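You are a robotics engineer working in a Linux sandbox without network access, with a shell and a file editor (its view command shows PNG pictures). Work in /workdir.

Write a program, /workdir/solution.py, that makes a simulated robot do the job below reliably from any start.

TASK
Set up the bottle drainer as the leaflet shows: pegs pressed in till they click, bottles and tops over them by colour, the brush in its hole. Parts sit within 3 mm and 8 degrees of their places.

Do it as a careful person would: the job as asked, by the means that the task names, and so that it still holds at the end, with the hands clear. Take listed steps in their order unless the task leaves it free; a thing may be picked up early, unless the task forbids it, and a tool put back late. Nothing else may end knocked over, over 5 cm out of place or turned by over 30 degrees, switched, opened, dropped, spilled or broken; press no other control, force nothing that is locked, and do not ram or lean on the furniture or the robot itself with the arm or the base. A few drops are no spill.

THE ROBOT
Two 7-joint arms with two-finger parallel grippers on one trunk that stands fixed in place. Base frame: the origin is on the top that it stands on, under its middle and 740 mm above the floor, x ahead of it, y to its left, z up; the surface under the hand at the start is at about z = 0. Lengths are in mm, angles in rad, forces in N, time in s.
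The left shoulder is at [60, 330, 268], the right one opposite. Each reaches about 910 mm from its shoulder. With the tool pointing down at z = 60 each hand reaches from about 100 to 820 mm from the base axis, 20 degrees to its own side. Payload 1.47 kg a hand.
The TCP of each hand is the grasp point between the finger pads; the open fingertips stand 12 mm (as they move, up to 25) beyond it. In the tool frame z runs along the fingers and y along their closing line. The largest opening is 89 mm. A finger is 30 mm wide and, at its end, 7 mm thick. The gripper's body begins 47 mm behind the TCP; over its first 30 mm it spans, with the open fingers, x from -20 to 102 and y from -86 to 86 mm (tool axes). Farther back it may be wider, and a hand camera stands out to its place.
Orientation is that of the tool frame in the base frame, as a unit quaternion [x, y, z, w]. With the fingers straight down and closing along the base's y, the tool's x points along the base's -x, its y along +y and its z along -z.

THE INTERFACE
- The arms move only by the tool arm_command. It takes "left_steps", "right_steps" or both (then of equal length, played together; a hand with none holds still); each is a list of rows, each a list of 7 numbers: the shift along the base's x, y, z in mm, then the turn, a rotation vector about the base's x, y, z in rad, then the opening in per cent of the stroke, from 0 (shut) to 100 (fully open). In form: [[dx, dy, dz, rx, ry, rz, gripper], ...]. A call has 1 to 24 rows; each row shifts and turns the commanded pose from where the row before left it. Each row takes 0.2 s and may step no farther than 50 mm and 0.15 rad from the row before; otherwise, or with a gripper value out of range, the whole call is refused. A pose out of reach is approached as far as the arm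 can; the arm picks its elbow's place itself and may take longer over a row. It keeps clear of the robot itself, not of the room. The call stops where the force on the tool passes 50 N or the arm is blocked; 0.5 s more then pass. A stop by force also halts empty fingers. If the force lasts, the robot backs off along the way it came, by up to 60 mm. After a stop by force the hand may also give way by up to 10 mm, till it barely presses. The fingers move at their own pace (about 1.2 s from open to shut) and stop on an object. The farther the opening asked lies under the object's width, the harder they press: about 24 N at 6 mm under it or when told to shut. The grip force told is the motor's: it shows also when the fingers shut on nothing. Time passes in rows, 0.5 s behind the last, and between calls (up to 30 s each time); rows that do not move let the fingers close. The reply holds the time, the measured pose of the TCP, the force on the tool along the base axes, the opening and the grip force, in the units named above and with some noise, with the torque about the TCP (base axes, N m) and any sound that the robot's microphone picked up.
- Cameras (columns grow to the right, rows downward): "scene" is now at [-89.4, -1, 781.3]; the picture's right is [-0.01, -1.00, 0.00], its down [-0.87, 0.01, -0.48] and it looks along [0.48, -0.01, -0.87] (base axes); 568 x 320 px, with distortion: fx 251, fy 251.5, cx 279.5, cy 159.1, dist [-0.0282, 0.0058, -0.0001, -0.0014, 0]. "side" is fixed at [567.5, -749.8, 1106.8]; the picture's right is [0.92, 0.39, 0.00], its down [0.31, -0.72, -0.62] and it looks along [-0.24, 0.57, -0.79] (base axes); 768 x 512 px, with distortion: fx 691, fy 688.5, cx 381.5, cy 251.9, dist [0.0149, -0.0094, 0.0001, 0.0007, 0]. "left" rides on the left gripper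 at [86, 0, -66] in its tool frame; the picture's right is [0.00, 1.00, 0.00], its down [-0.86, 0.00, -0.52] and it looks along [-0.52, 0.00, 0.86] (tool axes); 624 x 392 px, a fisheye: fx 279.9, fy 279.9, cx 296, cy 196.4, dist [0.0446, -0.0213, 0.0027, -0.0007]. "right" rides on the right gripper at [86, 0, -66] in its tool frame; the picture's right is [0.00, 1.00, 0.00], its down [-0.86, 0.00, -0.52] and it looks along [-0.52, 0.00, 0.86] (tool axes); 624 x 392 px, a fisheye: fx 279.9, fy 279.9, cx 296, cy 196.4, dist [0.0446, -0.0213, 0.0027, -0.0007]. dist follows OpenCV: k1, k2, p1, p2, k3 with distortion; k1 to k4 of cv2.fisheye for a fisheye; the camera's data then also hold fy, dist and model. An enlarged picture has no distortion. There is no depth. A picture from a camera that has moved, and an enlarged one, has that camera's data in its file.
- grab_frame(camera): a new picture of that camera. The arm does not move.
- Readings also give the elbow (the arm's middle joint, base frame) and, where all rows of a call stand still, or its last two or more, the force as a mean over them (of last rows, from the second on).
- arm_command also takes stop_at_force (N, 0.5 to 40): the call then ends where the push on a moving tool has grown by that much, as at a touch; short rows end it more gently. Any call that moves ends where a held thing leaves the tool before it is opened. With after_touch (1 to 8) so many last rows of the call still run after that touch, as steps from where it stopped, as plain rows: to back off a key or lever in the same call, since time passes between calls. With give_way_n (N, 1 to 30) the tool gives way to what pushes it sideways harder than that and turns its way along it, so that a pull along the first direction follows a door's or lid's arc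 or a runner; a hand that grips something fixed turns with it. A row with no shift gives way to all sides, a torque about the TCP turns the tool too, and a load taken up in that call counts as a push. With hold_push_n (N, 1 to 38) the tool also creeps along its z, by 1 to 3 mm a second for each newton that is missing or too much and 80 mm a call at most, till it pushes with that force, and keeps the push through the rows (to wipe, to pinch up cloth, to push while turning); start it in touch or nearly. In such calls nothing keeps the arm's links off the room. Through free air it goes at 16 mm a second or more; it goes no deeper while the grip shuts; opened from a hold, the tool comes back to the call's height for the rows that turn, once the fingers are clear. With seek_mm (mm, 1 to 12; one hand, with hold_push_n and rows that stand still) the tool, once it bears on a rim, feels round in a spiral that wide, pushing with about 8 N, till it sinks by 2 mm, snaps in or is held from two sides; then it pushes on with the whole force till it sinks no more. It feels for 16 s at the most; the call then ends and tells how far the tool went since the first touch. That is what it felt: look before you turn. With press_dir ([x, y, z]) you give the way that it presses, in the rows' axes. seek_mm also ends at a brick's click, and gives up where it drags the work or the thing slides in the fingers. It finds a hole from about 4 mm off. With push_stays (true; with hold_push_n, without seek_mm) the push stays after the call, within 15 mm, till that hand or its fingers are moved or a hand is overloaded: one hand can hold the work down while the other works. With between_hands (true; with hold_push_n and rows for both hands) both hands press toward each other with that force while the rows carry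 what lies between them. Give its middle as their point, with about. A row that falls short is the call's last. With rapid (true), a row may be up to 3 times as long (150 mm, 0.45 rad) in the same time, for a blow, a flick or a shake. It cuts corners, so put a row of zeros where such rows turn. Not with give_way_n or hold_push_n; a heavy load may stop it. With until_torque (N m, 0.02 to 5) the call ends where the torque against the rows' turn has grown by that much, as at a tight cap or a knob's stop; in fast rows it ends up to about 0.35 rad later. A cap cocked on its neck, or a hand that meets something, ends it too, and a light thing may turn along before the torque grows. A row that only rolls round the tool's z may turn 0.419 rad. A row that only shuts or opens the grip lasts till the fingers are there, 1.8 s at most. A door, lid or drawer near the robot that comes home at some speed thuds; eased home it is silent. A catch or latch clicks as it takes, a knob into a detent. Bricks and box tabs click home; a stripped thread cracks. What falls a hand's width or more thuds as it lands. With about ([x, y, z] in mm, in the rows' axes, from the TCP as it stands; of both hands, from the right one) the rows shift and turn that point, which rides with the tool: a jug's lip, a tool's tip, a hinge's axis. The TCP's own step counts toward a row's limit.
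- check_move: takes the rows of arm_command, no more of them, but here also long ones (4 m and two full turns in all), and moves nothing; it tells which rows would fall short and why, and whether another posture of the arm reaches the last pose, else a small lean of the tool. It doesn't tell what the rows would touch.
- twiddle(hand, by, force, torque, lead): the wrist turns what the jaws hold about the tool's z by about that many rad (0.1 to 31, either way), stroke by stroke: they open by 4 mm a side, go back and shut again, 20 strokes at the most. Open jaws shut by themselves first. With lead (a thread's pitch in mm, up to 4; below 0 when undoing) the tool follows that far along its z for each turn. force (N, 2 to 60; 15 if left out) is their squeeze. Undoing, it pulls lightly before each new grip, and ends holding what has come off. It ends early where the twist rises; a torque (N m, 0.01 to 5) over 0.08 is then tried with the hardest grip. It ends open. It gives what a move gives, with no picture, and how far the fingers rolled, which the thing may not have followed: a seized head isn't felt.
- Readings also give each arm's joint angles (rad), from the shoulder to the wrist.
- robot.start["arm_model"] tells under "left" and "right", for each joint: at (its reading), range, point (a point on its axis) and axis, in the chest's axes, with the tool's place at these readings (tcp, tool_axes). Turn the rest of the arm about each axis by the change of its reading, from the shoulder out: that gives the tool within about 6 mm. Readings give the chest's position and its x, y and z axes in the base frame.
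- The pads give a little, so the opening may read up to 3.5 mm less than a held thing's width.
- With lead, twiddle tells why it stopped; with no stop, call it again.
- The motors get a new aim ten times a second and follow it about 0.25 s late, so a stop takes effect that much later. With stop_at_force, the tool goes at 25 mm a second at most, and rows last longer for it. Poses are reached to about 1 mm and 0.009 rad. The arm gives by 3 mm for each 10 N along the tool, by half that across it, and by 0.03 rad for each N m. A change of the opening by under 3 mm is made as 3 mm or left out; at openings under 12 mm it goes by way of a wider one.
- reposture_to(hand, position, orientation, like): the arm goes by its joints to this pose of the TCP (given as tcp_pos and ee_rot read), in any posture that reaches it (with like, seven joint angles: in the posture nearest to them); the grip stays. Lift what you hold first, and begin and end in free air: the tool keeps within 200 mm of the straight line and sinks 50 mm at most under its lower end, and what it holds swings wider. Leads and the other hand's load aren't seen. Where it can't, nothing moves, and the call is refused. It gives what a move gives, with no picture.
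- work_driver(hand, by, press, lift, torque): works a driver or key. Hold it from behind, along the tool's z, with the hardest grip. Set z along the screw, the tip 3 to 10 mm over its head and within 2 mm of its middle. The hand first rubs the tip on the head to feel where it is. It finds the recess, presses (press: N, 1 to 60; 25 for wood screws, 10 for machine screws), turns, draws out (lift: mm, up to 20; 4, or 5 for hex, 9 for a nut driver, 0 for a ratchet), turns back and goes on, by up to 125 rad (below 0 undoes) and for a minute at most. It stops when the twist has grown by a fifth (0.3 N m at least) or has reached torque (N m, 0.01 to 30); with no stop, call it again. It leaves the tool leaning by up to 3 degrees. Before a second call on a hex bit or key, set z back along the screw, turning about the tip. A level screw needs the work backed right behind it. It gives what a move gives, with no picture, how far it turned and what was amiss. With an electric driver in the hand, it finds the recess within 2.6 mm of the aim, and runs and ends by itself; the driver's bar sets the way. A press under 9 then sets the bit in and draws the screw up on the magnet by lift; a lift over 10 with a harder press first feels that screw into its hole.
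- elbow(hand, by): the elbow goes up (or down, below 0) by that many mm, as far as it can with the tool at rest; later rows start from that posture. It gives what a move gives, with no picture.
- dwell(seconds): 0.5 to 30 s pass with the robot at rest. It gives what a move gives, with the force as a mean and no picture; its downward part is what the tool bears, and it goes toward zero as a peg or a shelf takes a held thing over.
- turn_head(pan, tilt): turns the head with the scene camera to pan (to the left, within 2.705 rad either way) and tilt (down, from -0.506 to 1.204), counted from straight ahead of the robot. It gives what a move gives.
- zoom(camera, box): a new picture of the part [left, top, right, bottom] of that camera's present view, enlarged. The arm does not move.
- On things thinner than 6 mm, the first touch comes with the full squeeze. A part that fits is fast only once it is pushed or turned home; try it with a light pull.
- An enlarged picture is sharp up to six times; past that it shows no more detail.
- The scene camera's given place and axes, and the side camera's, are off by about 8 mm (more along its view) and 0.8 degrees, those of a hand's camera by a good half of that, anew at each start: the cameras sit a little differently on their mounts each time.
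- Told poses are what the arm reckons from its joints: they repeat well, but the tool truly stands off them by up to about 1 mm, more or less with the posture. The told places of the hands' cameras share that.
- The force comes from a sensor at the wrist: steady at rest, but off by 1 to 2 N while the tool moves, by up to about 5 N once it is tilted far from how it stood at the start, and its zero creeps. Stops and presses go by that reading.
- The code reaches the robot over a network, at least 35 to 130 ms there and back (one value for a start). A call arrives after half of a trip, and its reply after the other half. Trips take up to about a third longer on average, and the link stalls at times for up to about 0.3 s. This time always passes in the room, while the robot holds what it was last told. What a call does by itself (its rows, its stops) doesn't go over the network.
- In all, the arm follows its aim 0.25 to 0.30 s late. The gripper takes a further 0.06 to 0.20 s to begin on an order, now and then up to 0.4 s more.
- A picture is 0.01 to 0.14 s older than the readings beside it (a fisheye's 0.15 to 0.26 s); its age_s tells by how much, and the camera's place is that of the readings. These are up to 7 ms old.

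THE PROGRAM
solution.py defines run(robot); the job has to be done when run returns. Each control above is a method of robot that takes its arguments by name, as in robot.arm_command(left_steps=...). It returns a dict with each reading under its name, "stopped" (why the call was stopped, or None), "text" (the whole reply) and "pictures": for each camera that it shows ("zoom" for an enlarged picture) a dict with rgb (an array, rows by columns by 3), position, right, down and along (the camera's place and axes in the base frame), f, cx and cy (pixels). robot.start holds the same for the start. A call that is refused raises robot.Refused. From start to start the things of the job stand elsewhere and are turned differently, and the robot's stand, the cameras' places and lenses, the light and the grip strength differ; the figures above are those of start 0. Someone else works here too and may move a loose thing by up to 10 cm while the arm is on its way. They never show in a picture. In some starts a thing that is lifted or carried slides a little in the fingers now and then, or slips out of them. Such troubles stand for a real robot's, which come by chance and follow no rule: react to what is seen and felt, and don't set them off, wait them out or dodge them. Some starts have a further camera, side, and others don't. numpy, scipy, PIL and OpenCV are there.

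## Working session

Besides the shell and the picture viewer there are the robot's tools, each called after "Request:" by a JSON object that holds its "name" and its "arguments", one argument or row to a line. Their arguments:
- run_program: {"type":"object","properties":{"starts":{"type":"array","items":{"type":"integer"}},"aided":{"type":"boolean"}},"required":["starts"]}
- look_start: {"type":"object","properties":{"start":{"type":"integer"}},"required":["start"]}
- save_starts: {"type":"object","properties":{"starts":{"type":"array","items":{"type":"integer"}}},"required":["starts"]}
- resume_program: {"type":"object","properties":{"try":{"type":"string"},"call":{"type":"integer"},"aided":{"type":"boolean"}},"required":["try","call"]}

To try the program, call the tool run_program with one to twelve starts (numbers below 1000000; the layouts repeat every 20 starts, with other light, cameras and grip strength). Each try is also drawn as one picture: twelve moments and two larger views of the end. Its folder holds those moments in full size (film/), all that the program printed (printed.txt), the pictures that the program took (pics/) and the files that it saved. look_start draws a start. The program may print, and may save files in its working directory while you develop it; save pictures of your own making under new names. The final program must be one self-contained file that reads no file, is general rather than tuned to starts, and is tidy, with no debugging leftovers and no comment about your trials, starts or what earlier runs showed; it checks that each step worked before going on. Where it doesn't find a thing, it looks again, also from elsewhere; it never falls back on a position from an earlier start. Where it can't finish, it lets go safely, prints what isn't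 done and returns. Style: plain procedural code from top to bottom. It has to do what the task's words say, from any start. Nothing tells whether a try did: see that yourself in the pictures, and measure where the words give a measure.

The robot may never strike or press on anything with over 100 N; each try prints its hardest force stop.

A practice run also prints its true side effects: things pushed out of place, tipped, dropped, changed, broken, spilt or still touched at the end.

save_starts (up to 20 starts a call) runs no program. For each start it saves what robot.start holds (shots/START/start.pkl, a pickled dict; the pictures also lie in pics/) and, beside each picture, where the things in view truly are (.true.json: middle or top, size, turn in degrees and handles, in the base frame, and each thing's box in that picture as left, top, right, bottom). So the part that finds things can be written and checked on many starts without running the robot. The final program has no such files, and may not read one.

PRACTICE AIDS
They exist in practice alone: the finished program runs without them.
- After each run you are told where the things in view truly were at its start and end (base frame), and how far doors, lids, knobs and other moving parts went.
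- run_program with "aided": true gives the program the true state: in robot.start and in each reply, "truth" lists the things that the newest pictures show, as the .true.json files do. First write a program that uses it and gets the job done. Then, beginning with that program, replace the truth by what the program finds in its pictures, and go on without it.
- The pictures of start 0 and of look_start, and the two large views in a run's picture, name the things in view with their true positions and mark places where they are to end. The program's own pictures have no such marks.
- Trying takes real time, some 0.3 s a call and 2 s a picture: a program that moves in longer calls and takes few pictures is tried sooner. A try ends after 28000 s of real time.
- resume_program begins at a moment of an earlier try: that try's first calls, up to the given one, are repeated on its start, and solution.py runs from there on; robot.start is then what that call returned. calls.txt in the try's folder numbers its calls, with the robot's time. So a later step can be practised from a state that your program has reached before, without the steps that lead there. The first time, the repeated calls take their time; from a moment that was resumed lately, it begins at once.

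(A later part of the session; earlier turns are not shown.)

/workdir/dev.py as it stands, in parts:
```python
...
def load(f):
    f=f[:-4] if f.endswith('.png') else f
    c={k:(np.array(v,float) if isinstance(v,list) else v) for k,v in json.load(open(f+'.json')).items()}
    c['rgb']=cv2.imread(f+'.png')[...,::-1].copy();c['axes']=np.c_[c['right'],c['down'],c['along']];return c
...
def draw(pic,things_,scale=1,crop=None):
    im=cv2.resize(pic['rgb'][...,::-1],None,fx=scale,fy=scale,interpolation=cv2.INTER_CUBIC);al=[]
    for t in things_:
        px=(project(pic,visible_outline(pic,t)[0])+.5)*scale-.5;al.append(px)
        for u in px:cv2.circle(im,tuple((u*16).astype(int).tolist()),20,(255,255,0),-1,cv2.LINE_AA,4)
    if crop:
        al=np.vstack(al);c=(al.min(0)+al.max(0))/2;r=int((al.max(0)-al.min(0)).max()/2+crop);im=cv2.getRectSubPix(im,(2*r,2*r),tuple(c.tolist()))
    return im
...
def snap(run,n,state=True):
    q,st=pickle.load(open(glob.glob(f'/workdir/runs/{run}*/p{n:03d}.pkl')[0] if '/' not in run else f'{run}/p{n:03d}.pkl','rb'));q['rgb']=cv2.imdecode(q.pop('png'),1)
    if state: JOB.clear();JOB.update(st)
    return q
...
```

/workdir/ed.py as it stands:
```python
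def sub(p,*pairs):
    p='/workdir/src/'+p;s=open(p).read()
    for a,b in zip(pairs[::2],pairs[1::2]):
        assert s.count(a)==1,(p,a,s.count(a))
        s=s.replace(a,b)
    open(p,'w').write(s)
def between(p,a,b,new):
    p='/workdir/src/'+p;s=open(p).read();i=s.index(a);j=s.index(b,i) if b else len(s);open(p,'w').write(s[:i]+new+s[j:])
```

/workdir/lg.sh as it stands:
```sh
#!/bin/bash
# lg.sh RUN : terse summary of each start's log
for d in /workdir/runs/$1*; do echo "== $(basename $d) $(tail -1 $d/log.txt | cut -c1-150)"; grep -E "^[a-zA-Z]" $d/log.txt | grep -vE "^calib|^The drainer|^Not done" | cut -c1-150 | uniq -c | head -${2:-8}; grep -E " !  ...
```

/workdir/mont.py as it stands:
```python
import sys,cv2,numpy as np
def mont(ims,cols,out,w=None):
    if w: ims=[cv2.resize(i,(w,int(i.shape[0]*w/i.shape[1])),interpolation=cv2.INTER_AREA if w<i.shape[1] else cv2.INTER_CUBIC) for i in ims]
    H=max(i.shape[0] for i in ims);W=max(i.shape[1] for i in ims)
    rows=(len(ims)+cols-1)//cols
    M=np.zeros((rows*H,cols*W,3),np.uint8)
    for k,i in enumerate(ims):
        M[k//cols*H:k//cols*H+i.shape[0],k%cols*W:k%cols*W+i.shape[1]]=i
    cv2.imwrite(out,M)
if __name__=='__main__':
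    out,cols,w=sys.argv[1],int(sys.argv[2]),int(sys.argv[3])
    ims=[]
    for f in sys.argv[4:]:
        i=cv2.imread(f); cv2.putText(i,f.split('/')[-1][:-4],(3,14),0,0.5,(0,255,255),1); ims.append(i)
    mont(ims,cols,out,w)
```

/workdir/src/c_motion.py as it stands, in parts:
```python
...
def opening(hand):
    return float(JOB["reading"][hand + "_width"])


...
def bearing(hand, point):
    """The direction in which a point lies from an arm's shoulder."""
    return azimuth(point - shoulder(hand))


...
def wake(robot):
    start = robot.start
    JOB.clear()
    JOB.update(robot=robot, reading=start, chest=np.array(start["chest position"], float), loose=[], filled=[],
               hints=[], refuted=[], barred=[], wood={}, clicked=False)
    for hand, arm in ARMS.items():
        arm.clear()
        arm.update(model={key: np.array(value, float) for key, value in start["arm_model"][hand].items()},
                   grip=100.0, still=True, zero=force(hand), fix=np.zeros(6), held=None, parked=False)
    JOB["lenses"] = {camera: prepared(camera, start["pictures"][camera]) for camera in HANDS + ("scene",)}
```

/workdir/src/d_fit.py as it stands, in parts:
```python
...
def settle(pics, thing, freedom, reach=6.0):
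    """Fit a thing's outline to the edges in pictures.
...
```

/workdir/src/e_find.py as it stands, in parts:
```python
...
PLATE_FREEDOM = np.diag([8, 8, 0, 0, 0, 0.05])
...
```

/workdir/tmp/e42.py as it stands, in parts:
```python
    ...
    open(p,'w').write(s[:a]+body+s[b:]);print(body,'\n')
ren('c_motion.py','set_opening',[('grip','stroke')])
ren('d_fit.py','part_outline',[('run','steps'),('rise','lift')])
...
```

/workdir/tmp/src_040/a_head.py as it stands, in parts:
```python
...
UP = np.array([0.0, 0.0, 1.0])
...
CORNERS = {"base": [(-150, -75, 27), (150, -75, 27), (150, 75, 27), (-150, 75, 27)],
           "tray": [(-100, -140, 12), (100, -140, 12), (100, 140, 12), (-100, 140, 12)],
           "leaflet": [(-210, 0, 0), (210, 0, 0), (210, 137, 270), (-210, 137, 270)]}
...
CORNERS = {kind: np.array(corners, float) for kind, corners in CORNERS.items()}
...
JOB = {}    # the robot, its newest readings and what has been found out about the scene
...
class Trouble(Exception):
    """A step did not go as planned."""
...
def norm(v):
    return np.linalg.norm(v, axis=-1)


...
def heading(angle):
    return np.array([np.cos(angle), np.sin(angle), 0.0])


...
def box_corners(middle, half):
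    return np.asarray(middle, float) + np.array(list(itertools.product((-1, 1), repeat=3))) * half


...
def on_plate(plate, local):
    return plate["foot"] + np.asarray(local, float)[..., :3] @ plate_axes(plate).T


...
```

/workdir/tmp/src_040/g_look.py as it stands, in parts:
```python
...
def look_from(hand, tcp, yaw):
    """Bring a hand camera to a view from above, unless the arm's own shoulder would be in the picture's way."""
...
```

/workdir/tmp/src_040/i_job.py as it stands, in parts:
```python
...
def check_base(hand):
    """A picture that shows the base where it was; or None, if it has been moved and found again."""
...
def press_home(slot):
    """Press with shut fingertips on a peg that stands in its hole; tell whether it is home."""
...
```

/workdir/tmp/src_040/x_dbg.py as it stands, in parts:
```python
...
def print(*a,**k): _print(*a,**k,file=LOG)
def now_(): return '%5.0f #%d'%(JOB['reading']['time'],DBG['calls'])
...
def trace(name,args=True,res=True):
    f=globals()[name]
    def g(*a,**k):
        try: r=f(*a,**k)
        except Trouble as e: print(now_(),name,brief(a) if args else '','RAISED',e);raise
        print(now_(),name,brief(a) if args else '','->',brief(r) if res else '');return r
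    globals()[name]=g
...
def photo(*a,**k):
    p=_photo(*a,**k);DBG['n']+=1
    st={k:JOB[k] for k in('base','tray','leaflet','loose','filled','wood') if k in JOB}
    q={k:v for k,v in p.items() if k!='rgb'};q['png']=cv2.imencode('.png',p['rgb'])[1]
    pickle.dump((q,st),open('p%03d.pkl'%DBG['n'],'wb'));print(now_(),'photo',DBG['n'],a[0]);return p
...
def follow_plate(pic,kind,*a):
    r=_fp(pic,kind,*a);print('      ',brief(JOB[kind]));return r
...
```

```bash
cd /workdir && cat > tmp/e43.py <<'EOF'
from ed import *
between('i_job.py','def check_base(hand):','def press_home(slot):','''def check_base(hand):
    """A picture for work at the base; or None, if the base first had to be found from higher up.

    A picture from close by shows only a part of the base, and is not believed if it puts the base far off.
    """
    known, just_seen = JOB["base"], JOB.pop("just seen", False)
    pic = photo(hand, on_plate(known, CORNERS["base"]))
    shown = follow_plate(pic, "base", 0.45)
    shift = norm(on_plate(JOB["base"], CORNERS["base"]) - on_plate(known, CORNERS["base"])).max()
    if shown and JOB["base"]["score"] > 0.65 and shift < 8:
        return pic
    JOB["base"] = known
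    if just_seen or shown and shift < 3:
        return pic
    for yaw in bearing(hand, known["foot"]) + np.array([0, 1.5, -1.5]):
        if look_from(hand, known["foot"] + 340 * UP + 60 * heading(yaw), yaw) and follow_plate(
                photo(hand, box_corners(known["foot"], [230, 230, 0])), "base", 0.55):
            JOB["just seen"] = True
            return None
    raise Trouble("the base is not to be seen")


''')
EOF
cat ed.py; ./py tmp/e43.py; sed -n 1,40p src/i_job.py; cat >> src/x_dbg.py <<'EOF'
_so=set_opening
def set_opening(h,w):
    _so(h,w)
    if w==0: print(now_(),'shut %.1f'%opening(h))
trace('check_base',res=True)
EOF
```

```text
def sub(p,*pairs):
    p='/workdir/src/'+p;s=open(p).read()
    for a,b in zip(pairs[::2],pairs[1::2]):
        assert s.count(a)==1,(p,a,s.count(a))
        s=s.replace(a,b)
    open(p,'w').write(s)
def between(p,a,b,new):
    p='/workdir/src/'+p;s=open(p).read();i=s.index(a);j=s.index(b,i) if b else len(s);open(p,'w').write(s[:i]+new+s[j:])
# ---------------------------------------------------------------- the leaflet's steps

def name_of(slot):
    kind, colour, hole, _ = SLOTS[slot]
    return f"{kind} in hole {hole + 1}" if colour == "peg" else f"{colour} {kind}"


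def check_base(hand):
    """A picture for work at the base; or None, if the base first had to be found from higher up.

    A picture from close by shows only a part of the base, and is not believed if it puts the base far off.
    """
    known, just_seen = JOB["base"], JOB.pop("just seen", False)
    pic = photo(hand, on_plate(known, CORNERS["base"]))
    shown = follow_plate(pic, "base", 0.45)
    shift = norm(on_plate(JOB["base"], CORNERS["base"]) - on_plate(known, CORNERS["base"])).max()
    if shown and JOB["base"]["score"] > 0.65 and shift < 8:
        return pic
    JOB["base"] = known
    if just_seen or shown and shift < 3:
        return pic
    for yaw in bearing(hand, known["foot"]) + np.array([0, 1.5, -1.5]):
        if look_from(hand, known["foot"] + 340 * UP + 60 * heading(yaw), yaw) and follow_plate(
                photo(hand, box_corners(known["foot"], [230, 230, 0])), "base", 0.55):
            JOB["just seen"] = True
            return None
    raise Trouble("the base is not to be seen")


def press_home(slot):
    """Press with shut fingertips on a peg that stands in its hole; tell whether it is home."""
    foot, maps = seated(slot)["foot"], height_maps()
    dome = foot + (length(SLOTS[slot][0]) - 7) * UP
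    for tilts in ((0,), (0.22, -0.22), (0.35, -0.35)):
        ways = [tool_axes(yaw, tilt) for yaw in YAWS for tilt in tilts]
        plan = touch_plan([(dome - (7 + fingertip(0)) * axes[:, 2], axes) for axes in ways], maps)
        if plan:
            break
    else:
        raise Trouble("no hand gets at the peg from above")
```

```bash
cd /workdir && cat > tmp/e44.py <<'EOF'
from ed import *
sub('i_job.py','''    known, just_seen = JOB["base"], JOB.pop("just seen", False)
''','''    known, just_seen = JOB["base"], JOB["just_seen"]
    JOB["just_seen"] = False
''','JOB["just seen"] = True','JOB["just_seen"] = True')
sub('c_motion.py','clicked=False)','clicked=False, just_seen=False)')
EOF
./py tmp/e44.py; ./build.sh src/x_dbg.py
```

```text
(no output)
```

Request:
{"name": "run_program", "arguments": {
  "starts": [149,147,140,146],
  "aided": true
}}

```text
start 149: the program ran to its end; ended at 90 s after 51 calls; force stops 0; side effects: none; picture: runs/041_start149/film.png
truly, at the start (base frame, mm): drainer base middle [262.0, 77.0, 14.0], turned 15.0 degrees; pink baby bottle middle [303.0, -286.0, 57.0], turned -87.0 degrees; pink bottle top middle [387.0, -194.0, 30.0], turned -87.0 degrees; green baby bottle middle [391.0, -282.0, 57.0], turned -87.0 degrees; green bottle top middle [116.0, -246.0, 26.0], turned 12.0 degrees; blue baby bottle middle [195.0, -315.0, 57.0], turned -111.0 degrees; blue bottle top middle [299.0, -198.0, 30.0], turned -87.0 degrees; teat brush middle [389.0, 352.0, 79.0], turned -82.0 degrees; long peg middle [297.0, 395.0, 54.0], turned -82.0 degrees; long peg middle [305.0, 340.0, 54.0], turned -82.0 degrees; long peg middle [312.0, 286.0, 54.0], turned -82.0 degrees; short peg middle [186.0,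 412.0, 11.0], turned -171.0 degrees; short peg middle [237.0, 354.0, 11.0], turned -135.0 degrees; short peg middle [223.0, 274.0, 24.0], turned -82.0 degrees; drainer leaflet middle [560.0, 24.0, 133.0], turned -90.0 degrees; cream tray middle [301.0, -242.0, 6.0], turned -87.0 degrees
truly, at the end (base frame, mm): drainer base middle [262.0, 77.0, 14.0], turned 15.0 degrees; pink baby bottle middle [303.0, -286.0, 57.0], turned -87.0 degrees; pink bottle top middle [387.0, -194.0, 30.0], turned -87.0 degrees; green baby bottle middle [391.0, -282.0, 57.0], turned -87.0 degrees; green bottle top middle [116.0, -246.0, 26.0], turned 12.0 degrees; blue baby bottle middle [195.0, -315.0, 57.0], turned -111.0 degrees; blue bottle top middle [299.0, -198.0, 30.0], turned -87.0 degrees; teat brush middle [389.0, 352.0, 79.0], turned -82.0 degrees; long peg middle [297.0, 395.0, 54.0], turned -82.0 degrees; long peg middle [305.0, 340.0, 54.0], turned -82.0 degrees; long peg middle [312.0, 286.0, 54.0], turned -82.0 degrees; short peg middle [186.0, 412.0, 11.0], turned -171.0 degrees; short peg middle [237.0, 354.0, 11.0], turned -135.0 degrees; short peg middle [223.0, 274.0, 24.0], turned -82.0 degrees; glass brush middle [300.0, -735.0, 99.0], turned -90.0 degrees; yellow tea towel middle [238.0, -537.0, 28.0], its own corners [[235.0, -580.0, 1.0], [206.0, -658.0, 1.0], [288.0, -542.0, 1.0], [284.0, -402.0, 1.0]], 19% lying open

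start 147: the program ran to its end; ended at 1535 s after 1060 calls; force stops 0; side effects: none; picture: runs/041_start147/film.png
truly, at the start (base frame, mm): drainer base middle [331.0, 120.0, 14.0], turned -17.0 degrees; pink baby bottle middle [351.0, -245.0, 57.0], turned -91.0 degrees; pink bottle top middle [441.0, -159.0, 30.0], turned -91.0 degrees; green baby bottle middle [439.0, -247.0, 57.0], turned -91.0 degrees; green bottle top middle [245.0, -176.0, 30.0], turned -119.0 degrees; blue baby bottle middle [157.0, -194.0, 53.0], turned -172.0 degrees; blue bottle top middle [353.0, -157.0, 30.0], turned -91.0 degrees; teat brush middle [438.0, 376.0, 79.0], turned -92.0 degrees; long peg middle [354.0, 433.0, 54.0], turned -92.0 degrees; long peg middle [353.0, 378.0, 54.0], turned -92.0 degrees; long peg middle [351.0, 323.0, 54.0], turned -92.0 degrees; short peg middle [225.0, 405.0, 11.0], turned 28.0 degrees; short peg middle [225.0, 349.0, 11.0], turned 52.0 degrees; short peg middle [261.0, 326.0, 24.0], turned -92.0 degrees; grey tray middle [343.0, 379.0, 13.0], turned -92.0 degrees; drainer leaflet middle [615.0, 85.0, 133.0], turned -90.0 degrees
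truly, at the end (base frame, mm): drainer base middle [328.0, 122.0, 14.0], turned -18.0 degrees; pink baby bottle middle [233.0, 191.0, 80.0], turned -92.0 degrees; pink bottle top middle [211.0, 117.0, 53.0], turned -90.0 degrees; green baby bottle middle [309.0, 166.0, 80.0], turned 180.0 degrees; green bottle top middle [288.0, 92.0, 53.0], turned 136.0 degrees; blue baby bottle middle [386.0, 141.0, 80.0], turned -57.0 degrees; blue bottle top middle [364.0, 69.0, 53.0], turned 149.0 degrees; teat brush middle [442.0, 87.0, 82.0], turned -92.0 degrees; long peg middle [310.0, 166.0, 63.0], turned -167.0 degrees; long peg middle [388.0, 141.0, 63.0], turned -93.0 degrees; long peg middle [234.0, 190.0, 63.0], turned -92.0 degrees; short peg middle [287.0, 93.0, 33.0], turned -105.0 degrees; short peg middle [363.0, 69.0, 33.0], turned -106.0 degrees; short peg middle [211.0, 117.0, 33.0], turned -107.0 degrees; glass brush middle [350.0, -685.0, 99.0], turned -90.0 degrees; steel beaker middle [265.0, -685.0, 57.0], turned -90.0 degrees

start 140: the program ran to its end; ended at 1397 s after 972 calls; force stops 0; side effects: none; picture: runs/041_start140/film.png
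truly, at the start (base frame, mm): drainer base middle [294.0, -50.0, 14.0], turned -176.0 degrees; pink baby bottle middle [347.0, -344.0, 57.0], turned -78.0 degrees; pink bottle top middle [414.0, -239.0, 30.0], turned -78.0 degrees; green baby bottle middle [433.0, -325.0, 57.0], turned -78.0 degrees; green bottle top middle [214.0, -265.0, 30.0], turned -129.0 degrees; blue baby bottle middle [241.0, -365.0, 57.0], turned 169.0 degrees; blue bottle top middle [328.0, -258.0, 30.0], turned -78.0 degrees; teat brush middle [446.0, 292.0, 79.0], turned -87.0 degrees; long peg middle [358.0, 343.0, 54.0], turned -87.0 degrees; long peg middle [361.0, 288.0, 54.0], turned -87.0 degrees; long peg middle [363.0, 233.0, 54.0], turned -87.0 degrees; short peg middle [253.0, 364.0, 11.0], turned -19.0 degrees; short peg middle [225.0, 310.0, 11.0], turned 104.0 degrees; short peg middle [273.0, 229.0, 24.0], turned -87.0 degrees; drainer leaflet middle [615.0, -37.0, 133.0], turned -91.0 degrees; cream tray middle [338.0, -301.0, 6.0], turned -78.0 degrees
truly, at the end (base frame, mm): drainer base middle [292.0, -47.0, 14.0], turned -176.0 degrees; pink baby bottle middle [402.0, -76.0, 80.0], turned -79.0 degrees; pink bottle top middle [400.0, 0.0, 53.0], turned -78.0 degrees; green baby bottle middle [324.0, -81.0, 80.0], turned -92.0 degrees; green bottle top middle [319.0, -5.0, 53.0], turned -98.0 degrees; blue baby bottle middle [244.0, -86.0, 80.0], turned 169.0 degrees; blue bottle top middle [240.0, -10.0, 53.0], turned -32.0 degrees; teat brush middle [172.0, -55.0, 82.0], turned -45.0 degrees; long peg middle [324.0, -81.0, 63.0], turned -30.0 degrees; long peg middle [245.0, -87.0, 63.0], turned -86.0 degrees; long peg middle [404.0, -76.0, 63.0], turned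 -89.0 degrees; short peg middle [319.0, -5.0, 33.0], turned 90.0 degrees; short peg middle [240.0, -11.0, 33.0], turned 91.0 degrees; short peg middle [399.0, 0.0, 33.0], turned -83.0 degrees; yellow tea towel middle [288.0, -587.0, 28.0], its own corners [[285.0, -630.0, 1.0], [256.0, -708.0, 1.0], [338.0, -592.0, 1.0], [334.0, -452.0, 1.0]], 19% lying open; orange t-shirt middle [158.0, 714.0, 32.0], its own corners (two of the hem, then the upper outer ends) [[71.0, 706.0, 2.0], [144.0, 719.0, 1.0], [204.0, 616.0, 1.0], [100.0, 790.0, 1.0]], the middle of its top edge [246.0, 691.0, 2.0], 21% lying open

start 146: the program ran to its end; ended at 1378 s after 982 calls; force stops 1, the hardest at 56 N; side effects: none; picture: runs/041_start146/film.png
truly, at the start (base frame, mm): drainer base middle [280.0, -67.0, 14.0], turned 6.0 degrees; pink baby bottle middle [356.0, -347.0, 57.0], turned -89.0 degrees; pink bottle top middle [443.0, -258.0, 30.0], turned -89.0 degrees; green baby bottle middle [444.0, -346.0, 57.0], turned -89.0 degrees; green bottle top middle [267.0, -260.0, 30.0], turned -89.0 degrees; blue baby bottle middle [177.0, -359.0, 53.0], turned 113.0 degrees; blue bottle top middle [355.0, -259.0, 30.0], turned -89.0 degrees; teat brush middle [444.0, 285.0, 79.0], turned -88.0 degrees; long peg middle [356.0, 336.0, 54.0], turned -88.0 degrees; long peg middle [359.0, 281.0, 54.0], turned -88.0 degrees; long peg middle [361.0, 226.0, 54.0], turned -88.0 degrees; short peg middle [328.0, 319.0, 11.0], turned -72.0 degrees; short peg middle [289.0, 267.0, 11.0], turned 45.0 degrees; short peg middle [271.0, 223.0, 24.0], turned -88.0 degrees; cream tray middle [356.0, -303.0, 6.0], turned -89.0 degrees; grey tray middle [349.0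, 281.0, 13.0], turned -88.0 degrees
truly, at the end (base frame, mm): drainer base middle [276.0, -64.0, 14.0], turned 5.0 degrees; pink baby bottle middle [163.0, -38.0, 80.0], turned -91.0 degrees; pink bottle top middle [172.0, -114.0, 53.0], turned 1.0 degrees; green baby bottle middle [242.0, -30.0, 80.0], turned -88.0 degrees; green bottle top middle [251.0, -105.0, 53.0], turned -164.0 degrees; blue baby bottle middle [324.0, -23.0, 80.0], turned 112.0 degrees; blue bottle top middle [331.0, -98.0, 53.0], turned -149.0 degrees; teat brush middle [395.0, -52.0, 82.0], turned -28.0 degrees; long peg middle [243.0, -31.0, 63.0], turned -29.0 degrees; long peg middle [323.0, -23.0, 63.0], turned -87.0 degrees; long peg middle [163.0, -38.0, 63.0], turned -89.0 degrees; short peg middle [330.0, -99.0, 33.0], turned -46.0 degrees; short peg middle [250.0, -106.0, 33.0], turned -17.0 degrees; short peg middle [171.0, -114.0, 33.0], turned -87.0 degrees; yellow tea towel middle [288.0, -587.0, 28.0], its own corners [[285.0, -630.0, 1.0], [256.0, -708.0, 1.0], [338.0, -592.0, 1.0], [334.0, -452.0, 1.0]], 19% lying open; orange t-shirt middle [158.0, 714.0, 32.0], its own corners (two of the hem, then the upper outer ends) [[71.0, 706.0, 2.0], [144.0, 719.0, 1.0], [204.0, 616.0, 1.0], [100.0, 790.0, 1.0]], the middle of its top edge [246.0, 691.0, 2.0], 21% lying open
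```

```bash
cd /workdir && grep -vE "reposture|photo" runs/041_start149/log.txt | cut -c1-170 | head -50; ./lg.sh 041 8 | tail -n +4
```

```text
    8 #8   TEXT grab_frame taken
    8 #9   TEXT zoom 2.56 times; it has an f, cx and cy of its own
    8 #9 find_plate ({},base,[300.   0.   0.],200) ->  base m[256.3  55.5   0. ] a[97. 25.  0.] s0.95
    8 #9 find_leaflet ({}) ->  leaflet m[463.3   1.8   0. ] a[   3. -100.    0.] s0.95
   20 #13 find_plate ({},base,[256.3  55.5   0. ],120) ->  base m[263.3  71.7   0. ] a[97. 25.  0.] s0.48
        base m[263.3  71.7   0. ] a[97. 25.  0.] s0.48
   25 #16 find_plate ({},base,[263.3  71.7   0. ],120) ->  base m[261.8  77.3   0. ] a[97. 25.  0.] s0.45
        base m[261.7  77.2   0. ] a[97. 26.  0.] s0.43
   30 #19 find_plate ({},base,[261.7  77.2   0. ],120) ->  base m[268.7 -44.6   0. ] a[100.   1.   0.] s0.44
        base m[268.7 -44.6   0. ] a[100.   1.   0.] s0.44
   36 #22 find_plate ({},base,[268.7 -44.6   0. ],120) ->  base m[176.9  59.4   0. ] a[97. 25.  0.] s0.46
        base m[176.9  59.4   0. ] a[97. 25.  0.] s0.46
calib n 17 std 0.49 [-101.9  -14.7   14.3] [ -16.5  -30.1 -932.9]
   44 #26 find_plate ({},base,[176.9  59.4   0. ],120) ->  base m[265.2  73.4   0. ] a[97. 25.  0.] s0.44
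        base m[265.2  73.4   0. ] a[97. 25.  0.] s0.44
   50 #29 find_plate ({},base,[265.2  73.4   0. ],120) ->  base m[259.6  83.5   0. ] a[97. 26.  0.] s0.41
        base m[261.3  77.    0. ] a[97. 26.  0.] s0.41
   54 #32 find_plate ({},base,[261.3  77.    0. ],120) ->  base m[268.6 -43.8   0. ] a[100.   1.   0.] s0.43
        base m[268.6 -43.8   0. ] a[100.   1.   0.] s0.43
   60 #35 find_plate ({},base,[268.6 -43.8   0. ],120) ->  base m[177.   59.2   0. ] a[97. 25.  0.] s0.45
        base m[177.   59.2   0. ] a[97. 25.  0.] s0.45
calib n 17 std 1.66 [-60.5  60.2   1.7] [ -41.   129.5 1350.4]
   69 #39 find_plate ({},base,[177.   59.2   0. ],120) ->  base m[265.1  73.2   0. ] a[97. 25.  0.] s0.45
        base m[265.1  73.2   0. ] a[97. 25.  0.] s0.45
   74 #42 find_plate ({},base,[265.1  73.2   0. ],120) ->  base m[261.4  77.    0. ] a[97. 26.  0.] s0.43
        base m[261.4  77.    0. ] a[97. 26.  0.] s0.42
   79 #45 find_plate ({},base,[261.4  77.    0. ],120) ->  base m[268.4 -44.    0. ] a[100.   1.   0.] s0.43
        base m[268.4 -44.    0. ] a[100.   1.   0.] s0.43
   85 #48 find_plate ({},base,[268.4 -44.    0. ],120) ->  base m[177.3  59.4   0. ] a[97. 26.  0.] s0.45
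        base m[177.3  59.4   0. ] a[97. 26.  0.] s0.45
calib n 17 std 1.64 [-58.   58.2   1.5] [ -37.6  129.  1242.1]
Stopped: the right camera does not make out the base's holes
Not done: long peg in hole 1, long peg in hole 2, long peg in hole 3, short peg in hole 4, short peg in hole 5, short peg in hole 6, pink bottle, green bottle, blue bottl
      1 short peg in hole 5: the right hand does not get over that place
      1 short peg in hole 6: the right hand does not get over that place
  794 #555   ! snap stopped in row 1 (right hand): the force on the tool passed its limit at 56 N (the reading [330.4 -98.4  76.9] [-0.9 -1.2  1.3]
== 041_start147 The drainer is set up.
      1 short peg in hole 4: the fingers met something on their way to the short peg
      1 short peg in hole 6: the short peg cannot be carried there
      3 While clearing up: the short peg cannot be carried there
== 041_start149 Not done: long peg in hole 1, long peg in hole 2, long peg in hole 3, short peg in hole 4, short peg in hole 5, short peg in hole 6, pink bottle, gree
      1 Stopped: the right camera does not make out the base's holes
```

```bash
cd /workdir && cat > tmp/t149b.py <<'EOF'
from dev import *
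ims=[]
for run in ('041_start149','041_start140','041_start146','041_start147'):
  for n in (2,3,4,5):
    p=snap(run,n)
    d=json.load(open(sorted(glob.glob(f'runs/{run}/pics/*zoom.json'))[n-1]))
    tcp,ax=p['tool']
    print(run,n,p['camera'],'told in tool',(np.array(d['position'])-tcp)@ax,'f',round(p['f']),p['rgb'].shape,'mean',p['rgb'].mean((0,1)).round())
    if run.endswith('149'):
        b=dict(kind='base',foot=np.array([262.,77,0]),axis=heading(np.radians(15)))
        s=settle([p],b,PLATE_FREEDOM);print('    ',s['foot'],s['score'])
        ims.append(cv2.resize(draw(p,[s]),(640,480)))
cv2.imwrite('tmp/m.png',np.vstack([np.hstack(ims[:2]),np.hstack(ims[2:])]))
EOF
./py tmp/t149b.py; python3 -c "
import json
for s in ('149','140'):
  for c in ('right','left'): print(s,c,json.load(open(f'/workdir/runs/041_start{s}/pics/000_{c}.json')))"
```

```text
041_start149 2 right told in tool [ 86.     0.   -66.05] f 519 (624, 624, 3) mean [147. 120.  91.]
     [262.83  71.5    0.  ] 0.456131167788716
041_start149 3 right told in tool [ 86.46  -0.   -65.94] f 519 (624, 624, 3) mean [159. 128.  94.]
     [261.73  77.19   0.  ] 0.4361367066317289
041_start149 4 right told in tool [ 86.79   0.03 -65.8 ] f 385 (624, 624, 3) mean [149. 119.  88.]
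     [264.51  79.84   0.  ] 0.3646141693969114
041_start149 5 right told in tool [ 86.55  -0.23 -65.56] f 597 (624, 624, 3) mean [164. 136. 105.]
     [258.79  80.93   0.  ] 0.5013234647014766
149 right {'position': [357.2, -131.2, 313.0], 'right': [-0.0017, 1.0, 0.0016], 'down': [0.8562, 0.0005, 0.5167], 'along': [0.5167, 0.0023, -0.8562], 'f': 279.9, 'cx': 296.0, 'cy': 196.4, 'fy': 279.9, 'dist': [0.0446, -0.0213, 0.0027, -0.0007], 'model': 'fisheye', 'age_s': 0.184}
149 left {'position': [369.7, 265.1, 354.6], 'right': [-0.0005, 1.0, 0.0023], 'down': [0.8566, -0.0008, 0.516], 'along': [0.516, 0.0023, -0.8566], 'f': 279.9, 'cx': 296.0, 'cy': 196.4, 'fy': 279.9, 'dist': [0.0446, -0.0213, 0.0027, -0.0007], 'model': 'fisheye', 'age_s': 0.233}
140 right {'position': [346.8, -162.8, 314.6], 'right': [-0.002, 1.0, 0.002], 'down': [0.8561, 0.0007, 0.5169], 'along': [0.5169, 0.0028, -0.8561], 'f': 279.9, 'cx': 296.0, 'cy': 196.4, 'fy': 279.9, 'dist': [0.0446, -0.0213, 0.0027, -0.0007], 'model': 'fisheye', 'age_s': 0.229}
140 left {'position': [292.8, 101.4, 386.9], 'right': [-0.0018, 1.0, 0.0006], 'down': [0.8563, 0.0012, 0.5165], 'along': [0.5165, 0.0015, -0.8563], 'f': 279.9, 'cx': 296.0, 'cy': 196.4, 'fy': 279.9, 'dist': [0.0446, -0.0213, 0.0027, -0.0007], 'model': 'fisheye', 'age_s': 0.234}Traceback (most recent call last):
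  File "/workdir/tmp/t149b.py", line 7, in <module>
    tcp,ax=p['tool']
           ~^^^^^^^^
KeyError: 'tool'
```

View /workdir/tmp/m.png

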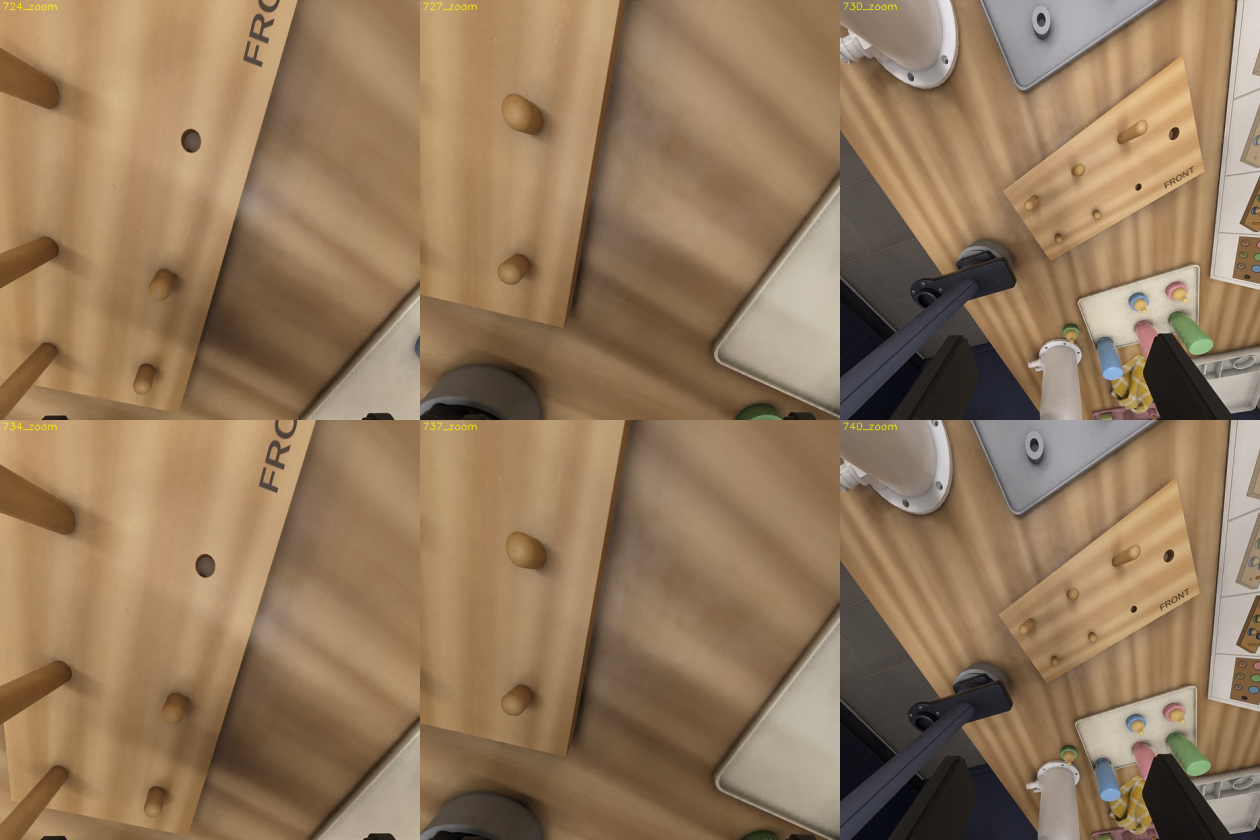

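```bash
cd /workdir && sed -i "s/for run in (.*/for run in ('041_start149',):/" tmp/t149b.py && ./py tmp/t149b.py >/dev/null; grep -h "^calib" runs/03[279]*/log.txt runs/041*/log.txt | python3 -c "
import sys,re,numpy as np
X=[]
for l in sys.stdin:
    m=re.findall(r'\[([^\]]*)\]',l);n=int(l.split()[2]);sd=float(l.split()[4])
    X.append([n,sd,*map(float,m[0].split()),*map(float,m[1].split())])
X=np.array(X);ok=(X[:,1]<.45)&(abs(X[:,2:5]).max(1)<30)
np.set_printoptions(precision=2,suppress=True)
print(len(X),ok.sum());print('std',X[ok].std(0));print('min',X[ok].min(0));print('max',X[ok].max(0));print(X[~ok])"
```

```text
69 64
std [1.21 0.06 3.81 2.98 4.64 4.93 5.54 6.17]
min [ 21.     0.05  -8.3   -6.3  -10.    -9.5  -11.2  -19.7 ]
max [28.    0.39  9.    6.7   8.9  16.4  13.4  12.3 ]
[[  28.      0.45   -2.1     7.5     4.2    12.4    13.1    -1.6 ]
 [  23.     21.35  -12.6    23.8   -13.     60.6    76.    122.  ]
 [  17.      0.49 -101.9   -14.7    14.3   -16.5   -30.1  -932.9 ]
 [  17.      1.66  -60.5    60.2     1.7   -41.    129.5  1350.4 ]
 [  17.      1.64  -58.     58.2     1.5   -37.6   129.   1242.1 ]]
```

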